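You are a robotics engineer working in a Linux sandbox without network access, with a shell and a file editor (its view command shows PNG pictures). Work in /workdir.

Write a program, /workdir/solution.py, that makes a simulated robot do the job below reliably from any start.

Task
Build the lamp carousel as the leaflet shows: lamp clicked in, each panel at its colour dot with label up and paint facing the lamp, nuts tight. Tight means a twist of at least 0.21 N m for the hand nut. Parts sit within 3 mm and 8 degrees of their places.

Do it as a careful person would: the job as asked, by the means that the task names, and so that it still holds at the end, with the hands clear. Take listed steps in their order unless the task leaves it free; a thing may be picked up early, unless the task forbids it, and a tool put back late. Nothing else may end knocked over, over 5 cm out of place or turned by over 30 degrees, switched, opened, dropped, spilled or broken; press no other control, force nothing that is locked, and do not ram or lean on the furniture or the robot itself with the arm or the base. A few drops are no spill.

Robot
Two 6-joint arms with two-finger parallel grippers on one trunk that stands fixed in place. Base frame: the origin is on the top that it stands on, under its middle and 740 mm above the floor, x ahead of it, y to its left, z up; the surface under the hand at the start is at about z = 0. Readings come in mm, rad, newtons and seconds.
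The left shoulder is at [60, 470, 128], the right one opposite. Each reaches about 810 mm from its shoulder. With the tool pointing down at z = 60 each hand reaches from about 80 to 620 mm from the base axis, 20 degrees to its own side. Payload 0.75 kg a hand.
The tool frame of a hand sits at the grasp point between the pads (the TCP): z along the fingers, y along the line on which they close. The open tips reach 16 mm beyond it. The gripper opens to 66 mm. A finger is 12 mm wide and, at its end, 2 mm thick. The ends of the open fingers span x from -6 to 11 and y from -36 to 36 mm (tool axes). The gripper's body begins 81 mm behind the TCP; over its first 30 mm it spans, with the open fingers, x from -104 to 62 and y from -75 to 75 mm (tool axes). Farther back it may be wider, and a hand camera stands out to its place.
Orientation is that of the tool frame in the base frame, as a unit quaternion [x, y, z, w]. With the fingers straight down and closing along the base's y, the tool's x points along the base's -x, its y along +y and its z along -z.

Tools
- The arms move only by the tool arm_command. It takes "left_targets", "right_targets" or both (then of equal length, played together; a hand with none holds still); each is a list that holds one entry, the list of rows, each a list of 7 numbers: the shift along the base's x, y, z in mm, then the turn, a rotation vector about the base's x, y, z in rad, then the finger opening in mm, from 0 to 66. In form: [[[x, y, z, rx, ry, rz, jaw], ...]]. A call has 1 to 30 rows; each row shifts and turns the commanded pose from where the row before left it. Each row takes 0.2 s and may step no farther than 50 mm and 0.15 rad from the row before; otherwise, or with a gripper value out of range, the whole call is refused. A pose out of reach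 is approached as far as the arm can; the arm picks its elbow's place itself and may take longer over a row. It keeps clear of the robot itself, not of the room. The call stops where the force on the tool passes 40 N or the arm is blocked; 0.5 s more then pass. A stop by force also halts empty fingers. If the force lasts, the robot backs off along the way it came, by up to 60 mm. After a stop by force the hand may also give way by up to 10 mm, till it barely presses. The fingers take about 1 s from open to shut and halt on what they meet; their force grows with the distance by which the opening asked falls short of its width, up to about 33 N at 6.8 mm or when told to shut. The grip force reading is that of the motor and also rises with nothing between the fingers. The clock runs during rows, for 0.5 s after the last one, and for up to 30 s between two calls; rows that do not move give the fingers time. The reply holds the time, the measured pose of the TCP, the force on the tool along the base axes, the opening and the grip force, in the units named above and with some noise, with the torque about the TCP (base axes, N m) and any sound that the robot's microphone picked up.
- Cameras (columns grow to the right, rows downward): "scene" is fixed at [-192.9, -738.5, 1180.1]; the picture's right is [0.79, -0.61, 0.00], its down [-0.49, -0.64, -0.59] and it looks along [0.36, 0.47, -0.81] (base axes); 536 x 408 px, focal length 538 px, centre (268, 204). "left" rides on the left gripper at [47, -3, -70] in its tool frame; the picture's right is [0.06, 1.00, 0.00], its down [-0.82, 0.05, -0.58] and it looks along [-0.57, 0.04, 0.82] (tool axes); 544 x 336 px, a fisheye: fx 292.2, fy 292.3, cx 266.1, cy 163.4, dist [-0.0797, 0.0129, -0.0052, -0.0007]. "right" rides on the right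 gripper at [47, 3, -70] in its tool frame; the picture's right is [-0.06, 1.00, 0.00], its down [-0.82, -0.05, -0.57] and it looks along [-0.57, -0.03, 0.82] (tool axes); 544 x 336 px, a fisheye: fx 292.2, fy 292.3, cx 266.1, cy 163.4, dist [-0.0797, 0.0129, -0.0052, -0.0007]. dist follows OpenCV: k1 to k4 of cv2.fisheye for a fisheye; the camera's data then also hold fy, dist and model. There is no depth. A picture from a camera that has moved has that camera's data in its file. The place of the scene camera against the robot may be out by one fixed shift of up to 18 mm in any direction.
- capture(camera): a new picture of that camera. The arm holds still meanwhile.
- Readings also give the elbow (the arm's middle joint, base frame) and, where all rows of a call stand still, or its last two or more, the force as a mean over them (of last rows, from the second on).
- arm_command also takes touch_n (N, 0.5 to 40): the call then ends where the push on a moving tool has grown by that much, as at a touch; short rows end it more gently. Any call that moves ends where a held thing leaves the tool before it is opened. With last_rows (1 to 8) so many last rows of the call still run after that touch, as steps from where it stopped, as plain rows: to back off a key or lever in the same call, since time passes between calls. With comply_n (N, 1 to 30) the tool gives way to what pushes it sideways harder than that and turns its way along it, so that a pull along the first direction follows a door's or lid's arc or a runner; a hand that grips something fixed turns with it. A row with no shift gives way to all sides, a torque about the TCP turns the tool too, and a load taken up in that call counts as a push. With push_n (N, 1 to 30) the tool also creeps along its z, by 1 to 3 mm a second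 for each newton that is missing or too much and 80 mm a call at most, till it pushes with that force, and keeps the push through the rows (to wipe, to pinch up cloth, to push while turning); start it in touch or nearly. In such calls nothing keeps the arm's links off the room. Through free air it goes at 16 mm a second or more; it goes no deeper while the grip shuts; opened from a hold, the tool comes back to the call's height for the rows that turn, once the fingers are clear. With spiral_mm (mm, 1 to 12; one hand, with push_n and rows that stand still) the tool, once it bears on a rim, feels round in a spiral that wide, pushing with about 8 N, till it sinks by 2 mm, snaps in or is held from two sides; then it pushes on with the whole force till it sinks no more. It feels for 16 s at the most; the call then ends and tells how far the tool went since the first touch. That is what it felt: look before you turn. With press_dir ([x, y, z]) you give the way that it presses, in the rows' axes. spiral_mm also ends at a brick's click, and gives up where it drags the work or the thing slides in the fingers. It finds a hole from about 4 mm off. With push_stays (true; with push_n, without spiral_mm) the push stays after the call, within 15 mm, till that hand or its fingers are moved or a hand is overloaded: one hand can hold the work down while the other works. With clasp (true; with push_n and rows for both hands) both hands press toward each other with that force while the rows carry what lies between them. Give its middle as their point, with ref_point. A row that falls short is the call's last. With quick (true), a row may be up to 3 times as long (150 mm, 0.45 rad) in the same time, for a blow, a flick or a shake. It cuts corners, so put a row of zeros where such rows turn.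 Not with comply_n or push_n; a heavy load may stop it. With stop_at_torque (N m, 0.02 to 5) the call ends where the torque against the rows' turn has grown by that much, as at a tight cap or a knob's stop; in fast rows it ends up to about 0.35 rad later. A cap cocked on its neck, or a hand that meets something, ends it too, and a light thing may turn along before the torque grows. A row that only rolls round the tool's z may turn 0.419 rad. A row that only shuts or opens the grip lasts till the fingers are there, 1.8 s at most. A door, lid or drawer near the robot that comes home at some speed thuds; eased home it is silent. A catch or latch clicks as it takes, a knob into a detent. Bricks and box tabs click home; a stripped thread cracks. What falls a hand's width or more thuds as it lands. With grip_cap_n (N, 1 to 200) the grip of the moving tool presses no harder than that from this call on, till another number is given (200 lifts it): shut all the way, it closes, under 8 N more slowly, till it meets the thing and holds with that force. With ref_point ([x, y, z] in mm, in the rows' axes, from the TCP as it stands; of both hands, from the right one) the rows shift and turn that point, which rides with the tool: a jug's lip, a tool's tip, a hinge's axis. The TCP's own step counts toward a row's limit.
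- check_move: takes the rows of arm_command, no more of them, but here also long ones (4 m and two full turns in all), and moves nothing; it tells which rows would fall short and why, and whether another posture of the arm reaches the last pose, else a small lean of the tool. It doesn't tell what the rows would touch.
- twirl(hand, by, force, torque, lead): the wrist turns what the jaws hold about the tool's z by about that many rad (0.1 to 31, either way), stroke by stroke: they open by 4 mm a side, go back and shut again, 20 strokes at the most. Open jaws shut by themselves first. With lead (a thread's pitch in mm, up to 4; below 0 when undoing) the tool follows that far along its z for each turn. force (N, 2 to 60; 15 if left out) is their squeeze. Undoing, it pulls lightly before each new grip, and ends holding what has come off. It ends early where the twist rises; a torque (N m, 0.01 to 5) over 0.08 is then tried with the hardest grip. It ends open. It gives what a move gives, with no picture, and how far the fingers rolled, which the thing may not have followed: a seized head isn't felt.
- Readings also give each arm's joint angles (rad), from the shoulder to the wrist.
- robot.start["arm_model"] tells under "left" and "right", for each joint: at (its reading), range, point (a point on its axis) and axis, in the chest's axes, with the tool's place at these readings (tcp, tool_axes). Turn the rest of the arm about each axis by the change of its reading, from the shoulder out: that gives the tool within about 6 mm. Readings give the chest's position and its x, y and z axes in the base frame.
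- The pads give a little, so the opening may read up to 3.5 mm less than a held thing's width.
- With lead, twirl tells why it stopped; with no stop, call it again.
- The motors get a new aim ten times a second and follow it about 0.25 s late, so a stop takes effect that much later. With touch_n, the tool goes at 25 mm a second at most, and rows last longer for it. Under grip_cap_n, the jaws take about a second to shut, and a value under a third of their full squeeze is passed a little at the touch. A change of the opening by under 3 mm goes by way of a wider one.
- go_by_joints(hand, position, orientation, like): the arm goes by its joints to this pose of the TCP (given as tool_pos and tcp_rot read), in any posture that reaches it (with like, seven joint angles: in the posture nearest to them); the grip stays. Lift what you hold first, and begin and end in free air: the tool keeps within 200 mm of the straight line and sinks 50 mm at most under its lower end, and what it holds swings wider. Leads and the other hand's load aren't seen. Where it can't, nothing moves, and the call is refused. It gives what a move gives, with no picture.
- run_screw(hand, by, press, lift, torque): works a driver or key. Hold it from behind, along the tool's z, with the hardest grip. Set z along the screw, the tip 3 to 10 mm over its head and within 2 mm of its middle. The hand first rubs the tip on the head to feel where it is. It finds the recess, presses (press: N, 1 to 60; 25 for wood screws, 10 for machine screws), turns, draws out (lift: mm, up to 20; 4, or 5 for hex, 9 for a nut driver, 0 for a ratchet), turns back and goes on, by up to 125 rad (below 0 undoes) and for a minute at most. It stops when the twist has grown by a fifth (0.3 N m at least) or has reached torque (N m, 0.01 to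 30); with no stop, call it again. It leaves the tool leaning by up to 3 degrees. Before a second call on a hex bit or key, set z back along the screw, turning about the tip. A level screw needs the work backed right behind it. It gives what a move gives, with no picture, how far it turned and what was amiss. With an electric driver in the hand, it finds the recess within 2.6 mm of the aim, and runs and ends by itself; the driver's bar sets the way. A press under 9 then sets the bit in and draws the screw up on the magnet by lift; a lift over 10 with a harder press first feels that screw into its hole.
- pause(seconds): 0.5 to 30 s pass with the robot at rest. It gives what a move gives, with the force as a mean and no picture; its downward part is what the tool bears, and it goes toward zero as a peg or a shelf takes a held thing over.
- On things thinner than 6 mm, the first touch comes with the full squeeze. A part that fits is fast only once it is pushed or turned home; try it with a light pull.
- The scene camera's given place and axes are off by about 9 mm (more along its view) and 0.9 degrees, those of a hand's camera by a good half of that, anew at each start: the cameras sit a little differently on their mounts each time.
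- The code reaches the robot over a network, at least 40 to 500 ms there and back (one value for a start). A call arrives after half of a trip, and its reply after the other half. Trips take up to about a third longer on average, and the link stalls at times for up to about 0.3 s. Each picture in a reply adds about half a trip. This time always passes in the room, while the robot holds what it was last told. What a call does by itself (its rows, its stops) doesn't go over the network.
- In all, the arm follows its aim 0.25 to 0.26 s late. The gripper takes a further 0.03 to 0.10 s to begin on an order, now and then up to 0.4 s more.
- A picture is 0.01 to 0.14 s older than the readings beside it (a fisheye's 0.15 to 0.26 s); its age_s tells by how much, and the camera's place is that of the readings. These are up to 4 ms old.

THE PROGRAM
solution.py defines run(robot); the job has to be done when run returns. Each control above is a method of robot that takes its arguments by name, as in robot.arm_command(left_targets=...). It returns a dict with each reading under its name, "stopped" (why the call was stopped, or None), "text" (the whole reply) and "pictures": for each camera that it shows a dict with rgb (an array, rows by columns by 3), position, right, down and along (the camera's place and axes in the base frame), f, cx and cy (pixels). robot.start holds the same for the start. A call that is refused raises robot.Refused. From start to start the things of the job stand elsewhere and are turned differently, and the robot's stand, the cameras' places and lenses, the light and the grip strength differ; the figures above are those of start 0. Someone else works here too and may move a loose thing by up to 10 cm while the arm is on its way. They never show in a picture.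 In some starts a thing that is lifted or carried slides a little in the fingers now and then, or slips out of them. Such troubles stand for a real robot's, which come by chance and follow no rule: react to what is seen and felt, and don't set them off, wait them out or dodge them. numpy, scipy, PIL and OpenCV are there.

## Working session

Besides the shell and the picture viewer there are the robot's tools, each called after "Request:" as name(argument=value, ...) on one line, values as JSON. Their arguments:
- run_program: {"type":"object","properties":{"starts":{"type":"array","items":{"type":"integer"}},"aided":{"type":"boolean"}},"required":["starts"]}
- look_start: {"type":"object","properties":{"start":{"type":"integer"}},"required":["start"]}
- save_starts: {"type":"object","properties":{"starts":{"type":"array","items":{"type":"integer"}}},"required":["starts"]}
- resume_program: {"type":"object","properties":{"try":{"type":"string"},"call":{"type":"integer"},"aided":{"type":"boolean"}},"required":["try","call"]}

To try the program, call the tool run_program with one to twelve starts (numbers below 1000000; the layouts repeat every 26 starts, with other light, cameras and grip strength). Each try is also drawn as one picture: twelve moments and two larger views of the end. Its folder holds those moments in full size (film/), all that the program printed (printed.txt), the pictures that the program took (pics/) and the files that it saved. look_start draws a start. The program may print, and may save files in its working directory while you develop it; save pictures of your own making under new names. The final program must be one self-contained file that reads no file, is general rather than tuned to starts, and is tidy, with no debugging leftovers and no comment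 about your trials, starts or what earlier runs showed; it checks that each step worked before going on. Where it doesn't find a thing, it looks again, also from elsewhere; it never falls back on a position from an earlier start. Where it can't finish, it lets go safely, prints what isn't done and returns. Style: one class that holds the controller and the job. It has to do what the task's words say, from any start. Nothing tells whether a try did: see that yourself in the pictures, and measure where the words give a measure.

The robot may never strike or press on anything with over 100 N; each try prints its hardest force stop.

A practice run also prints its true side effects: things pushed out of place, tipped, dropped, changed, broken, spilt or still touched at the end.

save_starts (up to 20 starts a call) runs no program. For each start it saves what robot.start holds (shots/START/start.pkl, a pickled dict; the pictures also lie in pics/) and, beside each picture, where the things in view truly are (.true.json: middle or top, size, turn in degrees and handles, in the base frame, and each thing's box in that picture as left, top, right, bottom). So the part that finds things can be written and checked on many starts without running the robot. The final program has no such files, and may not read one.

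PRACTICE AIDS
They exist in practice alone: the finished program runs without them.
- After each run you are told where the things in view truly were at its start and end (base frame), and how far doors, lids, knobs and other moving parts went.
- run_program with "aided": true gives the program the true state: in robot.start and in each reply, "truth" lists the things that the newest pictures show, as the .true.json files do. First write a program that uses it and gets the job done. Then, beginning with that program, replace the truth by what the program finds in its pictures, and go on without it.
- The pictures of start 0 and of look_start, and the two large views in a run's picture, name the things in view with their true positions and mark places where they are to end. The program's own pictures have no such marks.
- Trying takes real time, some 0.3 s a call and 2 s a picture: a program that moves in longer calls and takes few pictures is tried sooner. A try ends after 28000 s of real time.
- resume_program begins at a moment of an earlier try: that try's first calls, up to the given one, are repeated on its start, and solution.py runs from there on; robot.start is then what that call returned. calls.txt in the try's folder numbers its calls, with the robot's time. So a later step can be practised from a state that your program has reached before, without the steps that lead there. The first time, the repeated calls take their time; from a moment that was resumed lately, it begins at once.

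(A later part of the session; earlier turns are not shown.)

View /workdir/tmp/m.png

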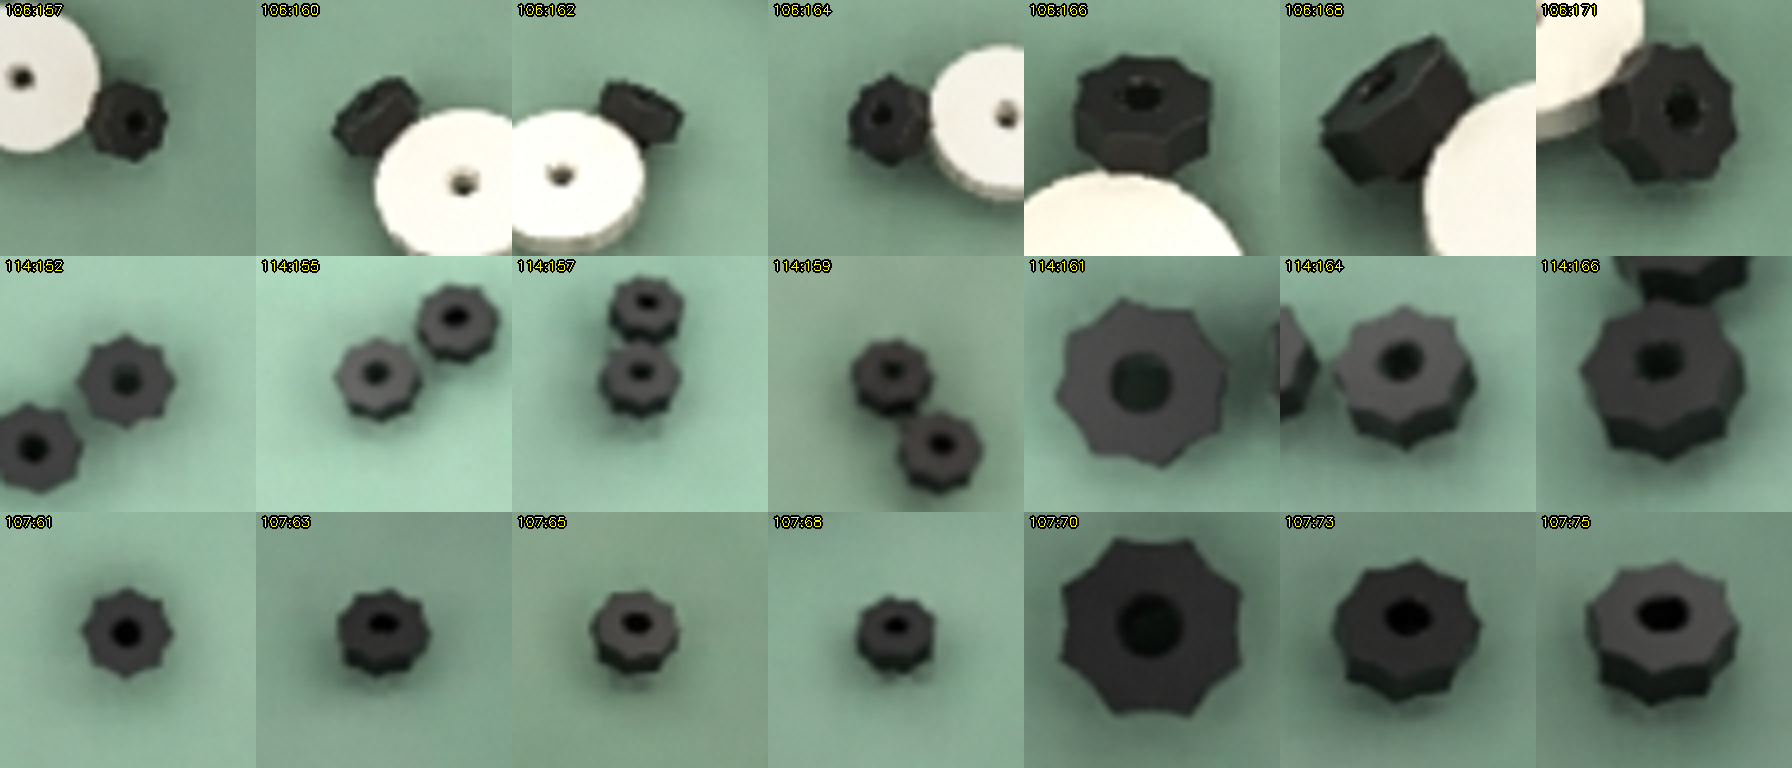

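```bash
cd /workdir; wc src/*.py; cat src/g_fallen.py
```

```text
   288   1699  12631 src/a_geom.py
   223   1730  12148 src/b_vision.py
   255   1946  13971 src/c_parts.py
   403   2458  22423 src/d_core.py
   365   2614  22134 src/e_hands.py
   222   1553  13695 src/f_survey.py
   269   2024  18515 src/g_fallen.py
   185   1026   9874 src/g_job.py
   123    805   6991 src/x_dev.py
  2333  15855 132382 total

    # ------------------------------------------------------------ finding a part that has fallen

    def traces(self, shot, thing):
        """For each pixel: whether it shows the part's tint or paint, the grain there, and how far the view is free."""
        camera, tints, own = self.camera_of(shot), tints_of(shot.rgb), TINT_OF[thing.kind]
        rows, columns = np.indices(shot.free.shape)[:, 1::3, 1::3]
        points = apply(camera, pixel_rays(shot.lens, np.c_[columns.ravel(), rows.ravel()]))

        def depth(tints_that_count):
            skip = [each for each in self.things if TINT_OF[each.kind] not in tints_that_count]
            found = sight(camera[:3, 3], points, ROBOT_SOLIDS + self.solids((thing, shot.arm, *skip), cameras=True), 2)
            return cv2.resize(np.minimum(found, 1e4).reshape(rows.shape), shot.free.shape[::-1], interpolation=cv2.INTER_NEAREST)

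        explained = np.dstack([depth((own, "motley")), depth(("red", "amber", "blue", "motley"))]) < 1e4
        likeness_of_both = np.dstack([likeness(tints, own), paint_likeness(tints, thing.name)])
        grain = sum(gradient(plane, 1.0) ** 2 for plane in cv2.split(shot.rgb))
        grain = cv2.GaussianBlur(np.dstack([grain.real, grain.imag]) / (abs(grain) + 1)[..., None], (0, 0), 1.5)
        signs = np.dstack([np.minimum(2 * likeness_of_both - 1, np.where(explained, 0.05, 1)), grain])
        return np.dstack([signs * shot.free[..., None], depth(TINT_OF.values())]).astype(np.float32)

    def likely_poses(self, shots, thing, place):
        """The few poses near a place in which a part best explains what the pictures show and nothing else accounts for."""
        views, flat = [(shot.lens, self.camera_of(shot), self.traces(shot, thing)) for shot in shots], thing.kind == "panel"
        others, middle = ROBOT_SOLIDS + self.solids((thing, self.left, self.right), cameras=True), shift(0, 0, MIDDLE[thing.kind])
        skin, normals, halo = surface_points(placed(inverse(middle), SOLIDS[thing.kind]), self.rng)
        probes, cuts = np.vstack([skin, halo, PANEL_BORDER if flat else skin[::2]]), np.cumsum([len(skin), len(halo)])
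        painted, mirror = flat & (normals[:, 0] < -0.5) & (skin[:, 2] < 40), flat & (normals[:, 0] > 0.5)

        def signs(points):
            for lens, camera, maps in views:
                local = apply(inverse(camera), points).astype(np.float32)
                pixels = project(lens, local)
                found = sample(maps, pixels)
                yield camera[:3, 3], pixels, found[..., :4] * (length(local) < found[..., 4] + 6)[..., None]

        def score(frames):
            points, outward, total = apply(frames, probes), normals @ np.swapaxes(frames[:, :3, :3], 1, 2), 0
            for eye, pixels, found in signs(points):
                way, (on, around, border) = unit(eye - frames[:, :3, 3]), np.split(found, cuts, 1)
                front = np.maximum(outward @ way[:, :, None], 0)[..., 0]
                # The back of a panel is a mirror, and only pale where it shows the ceiling.
                trust = np.where(mirror, np.clip(0.15 + 2 * front * outward[..., 2] - way[:, 2:], 0.05, 0.5), 1)
                spill = np.maximum(around[..., :1 + flat].max(2), 0).mean(1, keepdims=True)
                total += 4 * (front * (np.where(painted, 1.5 * on[..., 1], on[..., 0]) * trust - 0.6 * spill)).mean(1)
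                if flat:
                    along = unit(np.roll(pixels[:, cuts[1]:], -1, 1) - pixels[:, cuts[1]:]) @ (1, -1j)
                    total -= 2 * (border[..., 2:] @ (1, 1j) * along ** 2).real.mean(1)
            afloat, far = abs(clearance(points[:, cuts[1]:], 0, others, 12) - 2), length(frames[:, :2, 3] - place[:2])
            return total / len(views) - 0.04 * np.maximum(afloat - 3, 0) - 0.003 * np.clip(far - 90, 0, 100)

        spots = place * (1, 1, 0) + self.rng.uniform(-1, 1, (300, 300, 3)) ** (1, 1, 2) * (240, 240, 140)
        promise = np.maximum(1 + sum(found[..., 0] + flat * (found[..., 1] + (found[..., 1] != 0)) for _, _, found in signs(spots)), 0.05)
        promise = (promise ** 2 * np.exp(-(length((spots - place)[..., :2]) / 150) ** 2)).ravel()
        turns = Rotation.random(4000, self.rng).as_matrix()
        turns[::2] = (spin(2, self.rng.uniform(-np.pi, np.pi, 2000)) @ spin(1, self.rng.integers(4, size=2000) * np.pi / 2))[:, :3, :3]
        frames = pose(turns, self.rng.choice(spots.reshape(-1, 3), 4000, p=promise / promise.sum())) @ pose(place=-0.8 * self.rng.choice(skin, 4000))
        frames[:, 2, 3] -= np.minimum(apply(frames, skin)[..., 2].min(1), 0)
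        return [frame @ inverse(middle) for frame in climb(score, frames, skin, self.rng)]

    def views_of(self, thing, point, count, near, far):
        """Pictures of a point from different sides."""
        shots, ways, solids = [], [], self.solids((thing, self.left, self.right), cameras=True)

        def liking(eye):
            way = unit(eye - point)
            return min([0.7, *(length(way - other) for other in ways)]) + 0.8 * way[2] - hidden(eye, point[None], solids)[0]

        for _ in range(count):
            shots.append(self.look_at(point, near, far, liking))
            ways.append(unit(self.camera_of(shots[-1])[:3, 3] - point))
            for each in self.things:
                if each.kind in ("base", "panel rack", "lamp rack"):
                    self.see(shots[-1], each)
        return shots

    def best_fit(self, shots, thing):
        """Lays a part's edges on some pictures without changing what else is believed. Returns its pose and the share that fits."""
        believed = self.things + [self.left.camera, self.right.camera]
        before = self.cov.copy(), [each.local for each in believed], [arm.errors.copy() for arm in self.arms.values()]
        self.loosen(thing, tumbled(thing.kind, 4, 0.05))
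        self.confirm(shots, thing)
        matches = [found for shot in self.review(shots) if (found := self.match(shot, thing))]
        frame, share = self.frame(thing), sum(found.fits.sum() for found in matches) / (60 + sum(len(found.fits) for found in matches))
        self.cov = before[0]
        for each, local in zip(believed, before[1]):
            each.local = local
        for arm, errors in zip(self.arms.values(), before[2]):
            arm.errors = errors
        self.note("fit", round(share, 2), apply(frame, MIDDLE[thing.kind] * Z).round(), round(tilt(frame) / DEG))
        return frame, share

    def hunt(self, shots, thing, place):
        """Looks round a place for a part that may lie in any way. Tells whether it was found."""
        shots[:0] = self.views_of(thing, place * (1, 1, 0) + 30 * Z, 4, 280, 380)
        parent, local, ends, fits = thing.parent, thing.local, np.array([0 * Z, 2 * MIDDLE[thing.kind] * Z]), []
        for frame in [self.frame(thing), *self.likely_poses(shots, thing, place)]:
            self.assume(thing, None, frame, np.zeros(6))
            fits.append(self.best_fit(shots, thing))
        for frame, share in sorted(fits, key=lambda fit: -fit[1]):
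            self.assume(thing, None, frame, np.zeros(6))
            self.loosen(thing, tumbled(thing.kind, 3, 0.04))
            if share < 0.47 or not self.confirm(shots, thing):
                continue
            close = self.views_of(thing, apply(thing.local, MIDDLE[thing.kind] * Z), 3, 150, 230)
            self.loosen(thing, tumbled(thing.kind, 2, 0.03))
            if not self.confirm(close, thing):
                continue
            if parent and (length(apply(thing.local, ends) - apply(self.frame(parent) @ local, ends)) < (3, 7)).all():
                self.attach(thing, parent)
            else:
                self.accept_fallen(close, thing)
            return True
        self.assume(thing, parent, local, (1, 1, 1, 0.01, 0.01, 0.01))
        return False

    def accept_fallen(self, shots, thing):
        """Settles which way round a fallen part lies, that it doesn't reach into the table, and how far it has to be lifted."""
        self.tell_ends(shots, thing)
        self.loosen(thing, tumbled(thing.kind, 1, 0.01))
        self.confirm(shots, thing)
        skin, up = surface_points(SOLIDS[thing.kind], self.rng, 600)[0], thing.local[2, :3]
        lowest = skin[(skin @ up).argmin()]
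        height, slopes = apply(thing.local, lowest)[2], np.r_[up, np.cross(lowest, up)]
        if height < 3:
            self.constrain(thing, None, slopes * (0.5 - height) / (slopes @ slopes), slopes, 0.7)
        gaps = self.gaps_under(thing, shift(0, 0, np.arange(30, 150, 10)) @ thing.local)
        thing.seat = seat_on(None, thing.local, 30 + 10 * np.argmax(gaps > 4), slack=8)
        self.note("FALLEN", thing.name, apply(thing.local, MIDDLE[thing.kind] * Z).round(1), "z axis", thing.local[:3, 2], "x axis", thing.local[:3, 0], "low", round(height, 1), "gate", thing.seat.gates)
        self.real(thing)

    def gaps_under(self, thing, frames):
        """How far a part at these poses would be from the table and the other things."""
        points = surface_points(SOLIDS[thing.kind], self.rng, 300)[0]
        return clearance(apply(frames, points), 0.6, self.solids((thing, self.left, self.right)))

    def turn_over(self, thing, flip):
        slopes, thing.local = adjoint(inverse(flip)), thing.local @ flip
        self.cov[thing.index] = slopes @ self.cov[thing.index]
        self.cov[:, thing.index] = self.cov[:, thing.index] @ slopes.T

    def tell_face(self, shots, panel):
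        """Turns a panel so that its paint is where the pictures show it. Tells whether they do."""
        flips, scores = flips_about(MIDDLE["panel"]), []
        for frame in self.frame(panel) @ np.vstack([flips, flips @ spin(2, np.pi)]):
            facing_it = [shot for shot in shots if unit(apply(inverse(frame), self.camera_of(shot)[:3, 3]) - 60 * Z)[0] < -0.25]
            tints = self.tints_at(facing_it, apply(frame, lattice([-1.5], (-16, -8, 8, 16), (9, 35, 85, 111))), -0.5)
            rows = paint_likeness(tints.T, panel.name).reshape(4, 4).mean(0)
            scores.append(min(rows[0], rows[1:3].max()) - rows[3])
        self.note("face", panel.name, np.array(scores))
        self.turn_over(panel, flips[np.argmax(scores) % 2] @ spin(2, np.argmax(scores) // 2 * np.pi))
        return max(scores) > 0.4

    def tell_ends(self, shots, thing):
        """Decides which way round a part is, by its outline or by how it rests. Tells whether that could be seen."""
        if thing.kind == "panel" and not self.tell_face(shots, thing):
            return False
        flips = flips_about(PAINT_TOP / 2 if thing.kind == "panel" else MIDDLE[thing.kind])
        frames, scores = self.frame(thing) @ flips, np.zeros(2)
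        for k in range(2):
            matches = [found for shot in self.review(shots) if (found := self.match(shot, thing, tumbled(thing.kind, 1, 0.01)))]
            scores[k] = sum((found.fits - 0.5).sum() for found in matches) / 100
            if thing.kind == "panel":
                tints = self.tints_at(shots, apply(frames[k], lattice([-1.5], range(-20, 21, 5), (104, 110, 116))), -0.5)
                scores[k] += np.mean((likeness(tints.T, "pale") - 0.5 * likeness(tints.T, "mat")) * (tints[:, 0] != 0))
            self.turn_over(thing, flips[1])
        self.note("ends by edges", scores, "gaps", self.gaps_under(thing, frames))
        if thing.kind in ("lid", "nut"):
            scores -= 0.05 * abs(self.gaps_under(thing, frames))
        self.turn_over(thing, flips[np.argmax(frames[:, 2, 2] if thing.kind in EITHER_WAY_UP else scores)])
        return True

    # ------------------------------------------------------------ setting a fallen part right

    def rescue(self, thing, seat):
        """The best grip of any kind on a part as it lies. It should leave the top free for a hand that reaches the seat."""
        moves, solids = [], self.solids((thing, self.left, self.right))
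        for arm, hold in product(self.arms.values(), any_holds(thing.kind)):
            tools = self.frame(thing) @ hold.grips
            lever = apply(hold.grips, PINCH)[:, 2] - MIDDLE[thing.kind]
            merit = self.merit(arm, tools @ shift(0, 0, -thing.seat.slack), thing.seat.gates[0], min(hold.opening, hold.width + 12), solids)
            merit *= tools[:, 2, 2] ** 2 * np.exp(-(lever / 60) ** 2) * np.where(lever > 10, 0.4, 1)
            merit *= 1 if self.seat_merit(self.other(arm), thing, seat).max() > 0 else 0.4
            moves.append(Record(merit=merit.max(), arm=arm, hold=hold, grip=hold.grips[merit.argmax()], seat=None))
        return max(moves, key=lambda move: move.merit)

    def check_paint(self, arm):
        """Holds up a panel that had fallen, and has the other hand look where its paint and its label are."""
        thing, side = arm.held, np.sign(SHOULDER[arm.name][1])
        tools = shift(290, side * 60, 300) @ pointing(-side * self.rng.uniform(0.5, 2, 200), self.rng.uniform(0, 1.3, 200)) @ spin(2, self.rng.uniform(-3, 3, 200))
        for attempt in range(4):
            backs = (tools @ thing.local)[:, :3, 0] * (1 if attempt < 2 else -1)
            merit = self.merit(arm, tools, 0, arm.opening, self.solids((thing, self.left, self.right)))
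            self.park(self.other(arm))
            self.travel(arm, tools[np.argmax(np.maximum(merit, 0) * np.maximum(backs @ (0.3, side, -0.3), 0))])
            self.check_load(arm, self.snap(arm))
            middle, face = apply(self.frame(thing), 60 * Z), self.frame(thing)[:3, 0] * (-1 if attempt < 2 else 1)
            shot = self.look_at(middle, 170, 280, lambda eye: unit(eye - middle) @ face + self.rng.uniform(0, 0.1))
            self.see(shot, thing, 0.5, tumbled("panel", 4, 0.05))
            if self.tell_ends([shot], thing):
                self.move.grip, self.move.seat = inverse(thing.local), None
                return
        raise RuntimeError(f"the paint of the {thing.name} doesn't show")

    def hand_over(self, giver, seats):
        """Has the other hand take a part by a grip that serves one of the seats, or else by one that frees its top."""
        thing, taker, usual = giver.held, self.other(giver), HOLDS[giver.held.kind]
        if thing.kind in EITHER_WAY_UP and thing.kind != "ring" and apply(inverse(thing.local), PINCH)[2] > MIDDLE[thing.kind]:
            self.turn_over(thing, flips_about(MIDDLE[thing.kind])[1])
        worth = np.max([self.seat_merit(taker, thing, seat).max(0) * (0.4 if k else 1) for k, seat in enumerate(seats)], 0)
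        offers = [(usual, turn @ grip, value) for turn in usual.turns for grip, value in zip(usual.grips, worth) if value > 0]
        offers += [(hold, grip, 1e-3 if hold.width == usual.width else 3e-4) for hold in any_holds(thing.kind)
                   for grip in hold.grips if apply(grip, PINCH)[2] < MIDDLE[thing.kind] + 5]
        holds, options, worth = (np.array(column) for column in zip(*offers))
        gaps = hand_gaps(thing.local @ options, usual.opening, hand_solids(giver.opening) + finger_solids(giver.opening))
        worth *= np.clip((gaps - 3) / 12, 0, 1) * self.rng.uniform(0.7, 1, len(worth))
        best = np.argsort(-worth)[:min(60, np.count_nonzero(worth))]
        if not len(best):
            raise RuntimeError(f"the other hand has no room to take the {thing.name}")
        holds, options, worth = holds[best], options[best], worth[best]

        def liking(tools):
            """The taking hand's camera sees best with the table behind the part."""
            return worth * (1.1 - (tools @ taker.camera.local)[..., 2, 2]) ** 2

        x, y, z, yaw, lean, roll = self.rng.uniform((220, -70, 260, 0.3, 0, -3), (400, 70, 380, 2.6, 1.6, 3), (600, 6)).T
        stands = shift(x, y, z) @ pointing(-np.sign(SHOULDER[giver.name][1]) * yaw, lean) @ spin(2, roll)
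        solids = self.solids((thing, self.left, self.right))
        ease = self.merit(giver, stands, 0, giver.opening, solids)
        stands, ease = stands[np.argsort(-ease)[:150]], -np.sort(-ease)[:150]
        tools = (stands @ thing.local)[:, None] @ options
        promise = ease * (self.merit(taker, tools, 0, usual.opening, []) * liking(tools)).max(1)
        self.park(taker)
        for stand in stands[np.argsort(-promise)[:4]]:
            if self.travel(giver, stand, optional=True):
                self.check_load(giver, self.snap(giver))
                tools = self.frame(thing) @ options
                merit = self.merit(taker, tools, 0, usual.opening, self.solids((thing, taker))) * liking(tools)
                self.note("HANDOVER", np.sort(promise)[-1].round(3), merit.max().round(3), "usual" if holds[merit.argmax()] is usual else "free", "giver", stand[:3, 2], "taker", tools[merit.argmax(), :3, 2])
                if merit.max() > 0:
                    self.move = Record(arm=taker, hold=holds[merit.argmax()], grip=options[merit.argmax()], seat=None)
                    self.approach(thing, self.move)
                    self.shut_on(taker, thing, self.move.hold.force)
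                    self.set_jaw(giver, giver.hold.opening)
                    giver.held = None
                    self.grasped(taker, thing)
                    self.slide(giver, -HOVER * self.frame(giver)[:3, 2], PINCH)
                    self.check_load(taker, self.snap(taker))
                    self.park(giver)
                    return
        raise RuntimeError(f"the hands can't pass the {thing.name}")

    def lay_down(self, arm):
        """Lowers whatever a hand holds, in any grip, until it is on a free spot of the table, and lets go."""
        thing, yaws = arm.held, np.arange(8) * np.pi / 4
        depth = max(16, apply(thing.local, surface_points(SOLIDS[thing.kind], self.rng, 300)[0])[:, 2].max())
        tools = np.vstack([spot.local @ shift(0, 0, depth + 30) @ pointing(yaws, 0) for spot in self.free_spots(thing)])
        merit = self.merit(arm, tools, 0, 66, self.solids((thing, arm))) * self.gaps_under(thing, shift(0, 0, -10) @ tools @ thing.local).clip(0)
        self.travel(arm, tools[merit.argmax()])
        self.slide(arm, -30 * Z, PINCH, 6, False)
        self.set_jaw(arm, arm.hold.opening)
        self.lose(arm)
        self.slide(arm, 35 * Z, PINCH)

    def lose(self, arm):
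        """A part has left a hand. Until it is found, the best guess is that it is back where it came from."""
        thing, arm.held = arm.held, None
        self.fell_at = apply(self.frame(thing), MIDDLE[thing.kind] * Z)
        self.assume(thing, thing.seat.parent, thing.seat.local, (1, 1, 1, 0.01, 0.01, 0.01))
```

```bash
cd /workdir; cat src/g_job.py
```

```text
    # ------------------------------------------------------------ the job

    def free_spots(self, thing):
        """Seats on the bare table that both arms reach best."""
        spots = lattice(range(60, 480, 35), range(-210, 220, 35), [0])
        room = clearance(spots[:, None] + np.outer((60, 110), Z), 0, self.solids((thing, self.left, self.right)), 60)
        spots = spots[(room > 55) & (clearance(spots[:, None] + 45 * Z, 0, self.solids((thing, self.left, self.right)), 60) > 44.9)]
        reach = np.maximum(*(length(spots - shoulder) for shoulder in SHOULDER.values()))
        return [seat_on(None, pose(place=spot), 0) for spot in spots[np.argsort(reach)[:24:2]]]

    def click_in(self, arm):
        for _ in range(4):
            if not self.clicked:
                self.push(arm, -3 * Z)
        if not self.clicked:
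            raise RuntimeError("the lamp didn't click")

    def fetch(self, thing, seat, stops):
        """Gets a part into a hand, by a grip with which it can go to its seat or to one of the stops."""
        if not any(arm.held is thing for arm in self.arms.values()):
            self.move = self.plan(thing, seat, stops)
            if self.move.merit < 0.01 and thing.seat.slack:
                self.move = max(self.move, self.rescue(thing, seat), key=lambda move: move.merit)
            self.note("===", thing.name, self.move.arm.name, "merit", round(self.move.merit, 3), "lean", round(np.arccos(-self.move.grip[2, 2] * 0.99999) / DEG), "final" if self.move.seat is seat else "relay" if self.move.seat else "rescue", apply(self.move.grip, PINCH))
            if self.move.merit <= 0:
                raise RuntimeError(f"no grip brings the {thing.name} to its place")
            self.park(self.other(self.move.arm))
            self.take(thing, self.move)
            if thing.kind == "panel" and thing.seat.slack:
                self.check_paint(self.move.arm)
        for _ in range(4):
            self.move.seat = self.destination(self.move, [seat, *stops])
            if self.move.seat:
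                return
            self.hand_over(self.move.arm, [seat, *stops])
        self.lay_down(self.move.arm)
        raise RuntimeError(f"no hand got a good hold of the {thing.name}")

    def carry(self, thing, seat, stops):
        """One move of a part, to its seat or to a stop on the way there."""
        self.fetch(thing, seat, stops)
        arm, self.clicked = self.move.arm, False
        local = self.put(arm, self.move.seat)
        if self.move.seat is seat and thing.kind == "nut":
            arm.held, thing.seat = None, seat
            self.assume(thing, self.base, shift(*local[:2, 3], THREAD_START - LEAD * thing.turned)
                        @ spin(2, heading(self.relative(thing, self.base)[:3, 0])), (0.3, 0.3, 0.3, 0.005, 0.005, 0.1))
            return
        if self.move.seat is seat and thing.kind == "lamp":
            self.click_in(arm)
        self.release(arm, self.move.seat, local)
        self.inspect(thing, local, arm)

    def inspect(self, thing, local, arm):
        """Checks that a part has stayed where a hand let go of it."""
        lookers = [self.other(arm), arm, arm, self.other(arm)] if thing.parent else [arm, arm]
        for k, looker in enumerate(lookers):
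            if k >= len(lookers) / 2:
                self.watch(looker, thing, self.base)
            shot = self.snap(looker)
            self.see(shot, self.base)
            if self.see(shot, thing, 0.52, spread(2, 2, 6, 0.03, 0.03, 0.03)):
                self.note("left", k, to_twist(inverse(local) @ thing.local) * np.repeat([1, 1 / DEG], 3))
                self.real(thing)
                if not thing.parent or (thing.local - local)[2, 3] < 4:
                    return
        thing.seat = seat_on(thing.parent, local, thing.seat.gates[0])
        raise RuntimeError(f"the {thing.name} hasn't stayed in place")

    def back_off(self, arm):
        """Opens a hand that carries nothing, and draws a hand out from between the parts."""
        if arm.held and not self.feels(arm):
            self.lose(arm)
        if arm.held is None and arm.jaw < 1:
            self.set_jaw(arm, arm.opening + 12)
        if self.room(arm, arm.joints, self.solids((arm, arm.held))) < 15:
            self.slide(arm, 35 * (Z if arm.held else -self.frame(arm)[:3, 2]), PINCH, free=False)

    def regroup(self, thing):
        """After a mishap: frees the hands, looks over the table and finds again whatever has moved."""
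        for arm in self.arms.values():
            self.back_off(arm)
        shots = []
        missing = [each for each in self.things if each.kind in MARKS and each.kind in EDGES and each.parent is None and each is not thing]
        for views in OVERLOOKS:
            shots += self.overlook(views)
            missing = [each for each in missing if not self.find_again(shots, each)]
            if not any(each is self.base for each in missing) and self.recover(shots, thing):
                self.fell_at = None
                return
        raise LookupError(f"lost sight of the {'base' if any(each is self.base for each in missing) else thing.name}")

    def find_again(self, shots, thing):
        if self.confirm(shots, thing):
            return True
        if thing is self.base:
            return self.find_base(shots)
        return thing.kind in MARKS and thing.parent is None and not thing.seat.slack and self.find(shots, thing.kind, thing)

    def recover(self, shots, thing):
        """Makes sure of the part that is wanted, be it in a hand, where it stood, or wherever it has fallen."""
        middle = apply(self.frame(thing), MIDDLE[thing.kind] * Z)
        for arm in self.arms.values():
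            if arm.held is thing:
                if self.unseen < 4 or any(self.see(self.look_at(middle, 170, 280, lambda eye: self.rng.random()), thing, 0.6, self.play(arm, 5, 4, 0.3, 0.2)) for _ in range(3)):
                    self.unseen = 0
                    return True
                self.lay_down(arm)
        if self.fell_at is None:
            return self.find_again(shots, thing) or self.hunt(shots, thing, middle)
        return self.hunt(shots, thing, self.fell_at)

    def fit(self, thing, seat, stops=()):
        """Brings a part to its seat, going on from wherever a mishap leaves it."""
        trouble, self.misfits = None, []
        for _ in range(10):
            try:
                if trouble:
                    self.regroup(thing)
                trouble = None
                if thing.seat is not seat:
                    self.carry(thing, seat, [*stops, *(self.free_spots(thing) if thing.kind in STANDS_ALONE else ())])
                if thing.seat is seat:
                    if thing.kind == "nut":
                        self.screw_down(thing, self.move)
                    return
            except RuntimeError as mishap:
                self.note("MISHAP", mishap)
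                print(f"Trying again: {mishap}.")
                trouble = mishap
                self.misfits += [(arm.name, self.frame(arm)) for arm in self.arms.values() if self.fell_at is None]
        raise RuntimeError(f"gave up on the {thing.name}")

    def fit_alike(self, kind, seats, relay):
        """Brings like parts to their seats, the one that is hardest to reach first."""
        parts = self.named(kind)
        seats = sorted(seats, key=lambda seat: self.plan(parts[0], seat).merit)
        for k, seat in enumerate(seats):
            part = max(parts, key=lambda each: self.plan(each, seat, self.free_spots(each)[:4] * (not relay)).merit)
            parts = [each for each in parts if each is not part]
            self.fit(part, seat, seats[k + 1:] * relay)
            self.to_do.remove(kind)

    def build(self):
        """The steps of the leaflet, in its order."""
        self.survey()
        slots = {colour + " panel": seat_on(self.base, slot, HOLDER_TOP - PLATE) for colour, slot in SLOTS.items()}
        seats = {"lamp": seat_on(self.base, shift(0, 0, PLATE), SOCKET_TOP - PLATE),
                 "narrow tube": seat_on(self.base, shift(0, 0, PLATE), 126, SOCKET_TOP - PLATE),
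                 "wide tube": seat_on(self.base, shift(0, 0, PLATE), 126, HUB_TOP - PLATE),
                 "lid": seat_on(self.base, shift(0, 0, 123), 19), **slots}
        while self.to_do[0] in seats:
            name = self.to_do[0]
            self.fit(*self.named(name), seats[name], [slots[each] for each in self.to_do[1:] if each in slots and name in slots])
            self.to_do.remove(name)
        self.fit_alike("spacer", [seat_on(self.base, rod @ shift(0, 0, PLATE), ROD_TOP - PLATE) for rod in RODS], True)
        self.fit(*self.named("ring"), seat_on(self.base, shift(0, 0, 138), ROD_TOP - 138))
        self.to_do.remove("ring")
        self.fit_alike("nut", [seat_on(self.base, rod @ shift(0, 0, ROD_TOP - 3), 3, lean=7 * DEG) for rod in RODS], False)

    def withdraw(self):
        """Puts back or lays down what a hand still holds, and takes both hands away from the work."""
        for arm in self.arms.values():
            with suppress(RuntimeError, self.robot.Refused):
                if arm.held and self.feels(arm) and not arm.held.seat.slack:
                    self.release(arm, arm.held.seat, self.put(arm, arm.held.seat))
            with suppress(RuntimeError, self.robot.Refused):
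                self.back_off(arm)
                if arm.held:
                    self.lay_down(arm)
                self.park(arm)

    def work(self):
        try:
            self.build()
            print("The carousel is built.")
        except (RuntimeError, LookupError, self.robot.Refused) as reason:
            self.note(__import__("traceback").format_exc())
            print(f"Stopped: {reason}. Not done: {', '.join(self.to_do)}.")
        self.withdraw()


def run(robot):
    Builder(robot).work()
```

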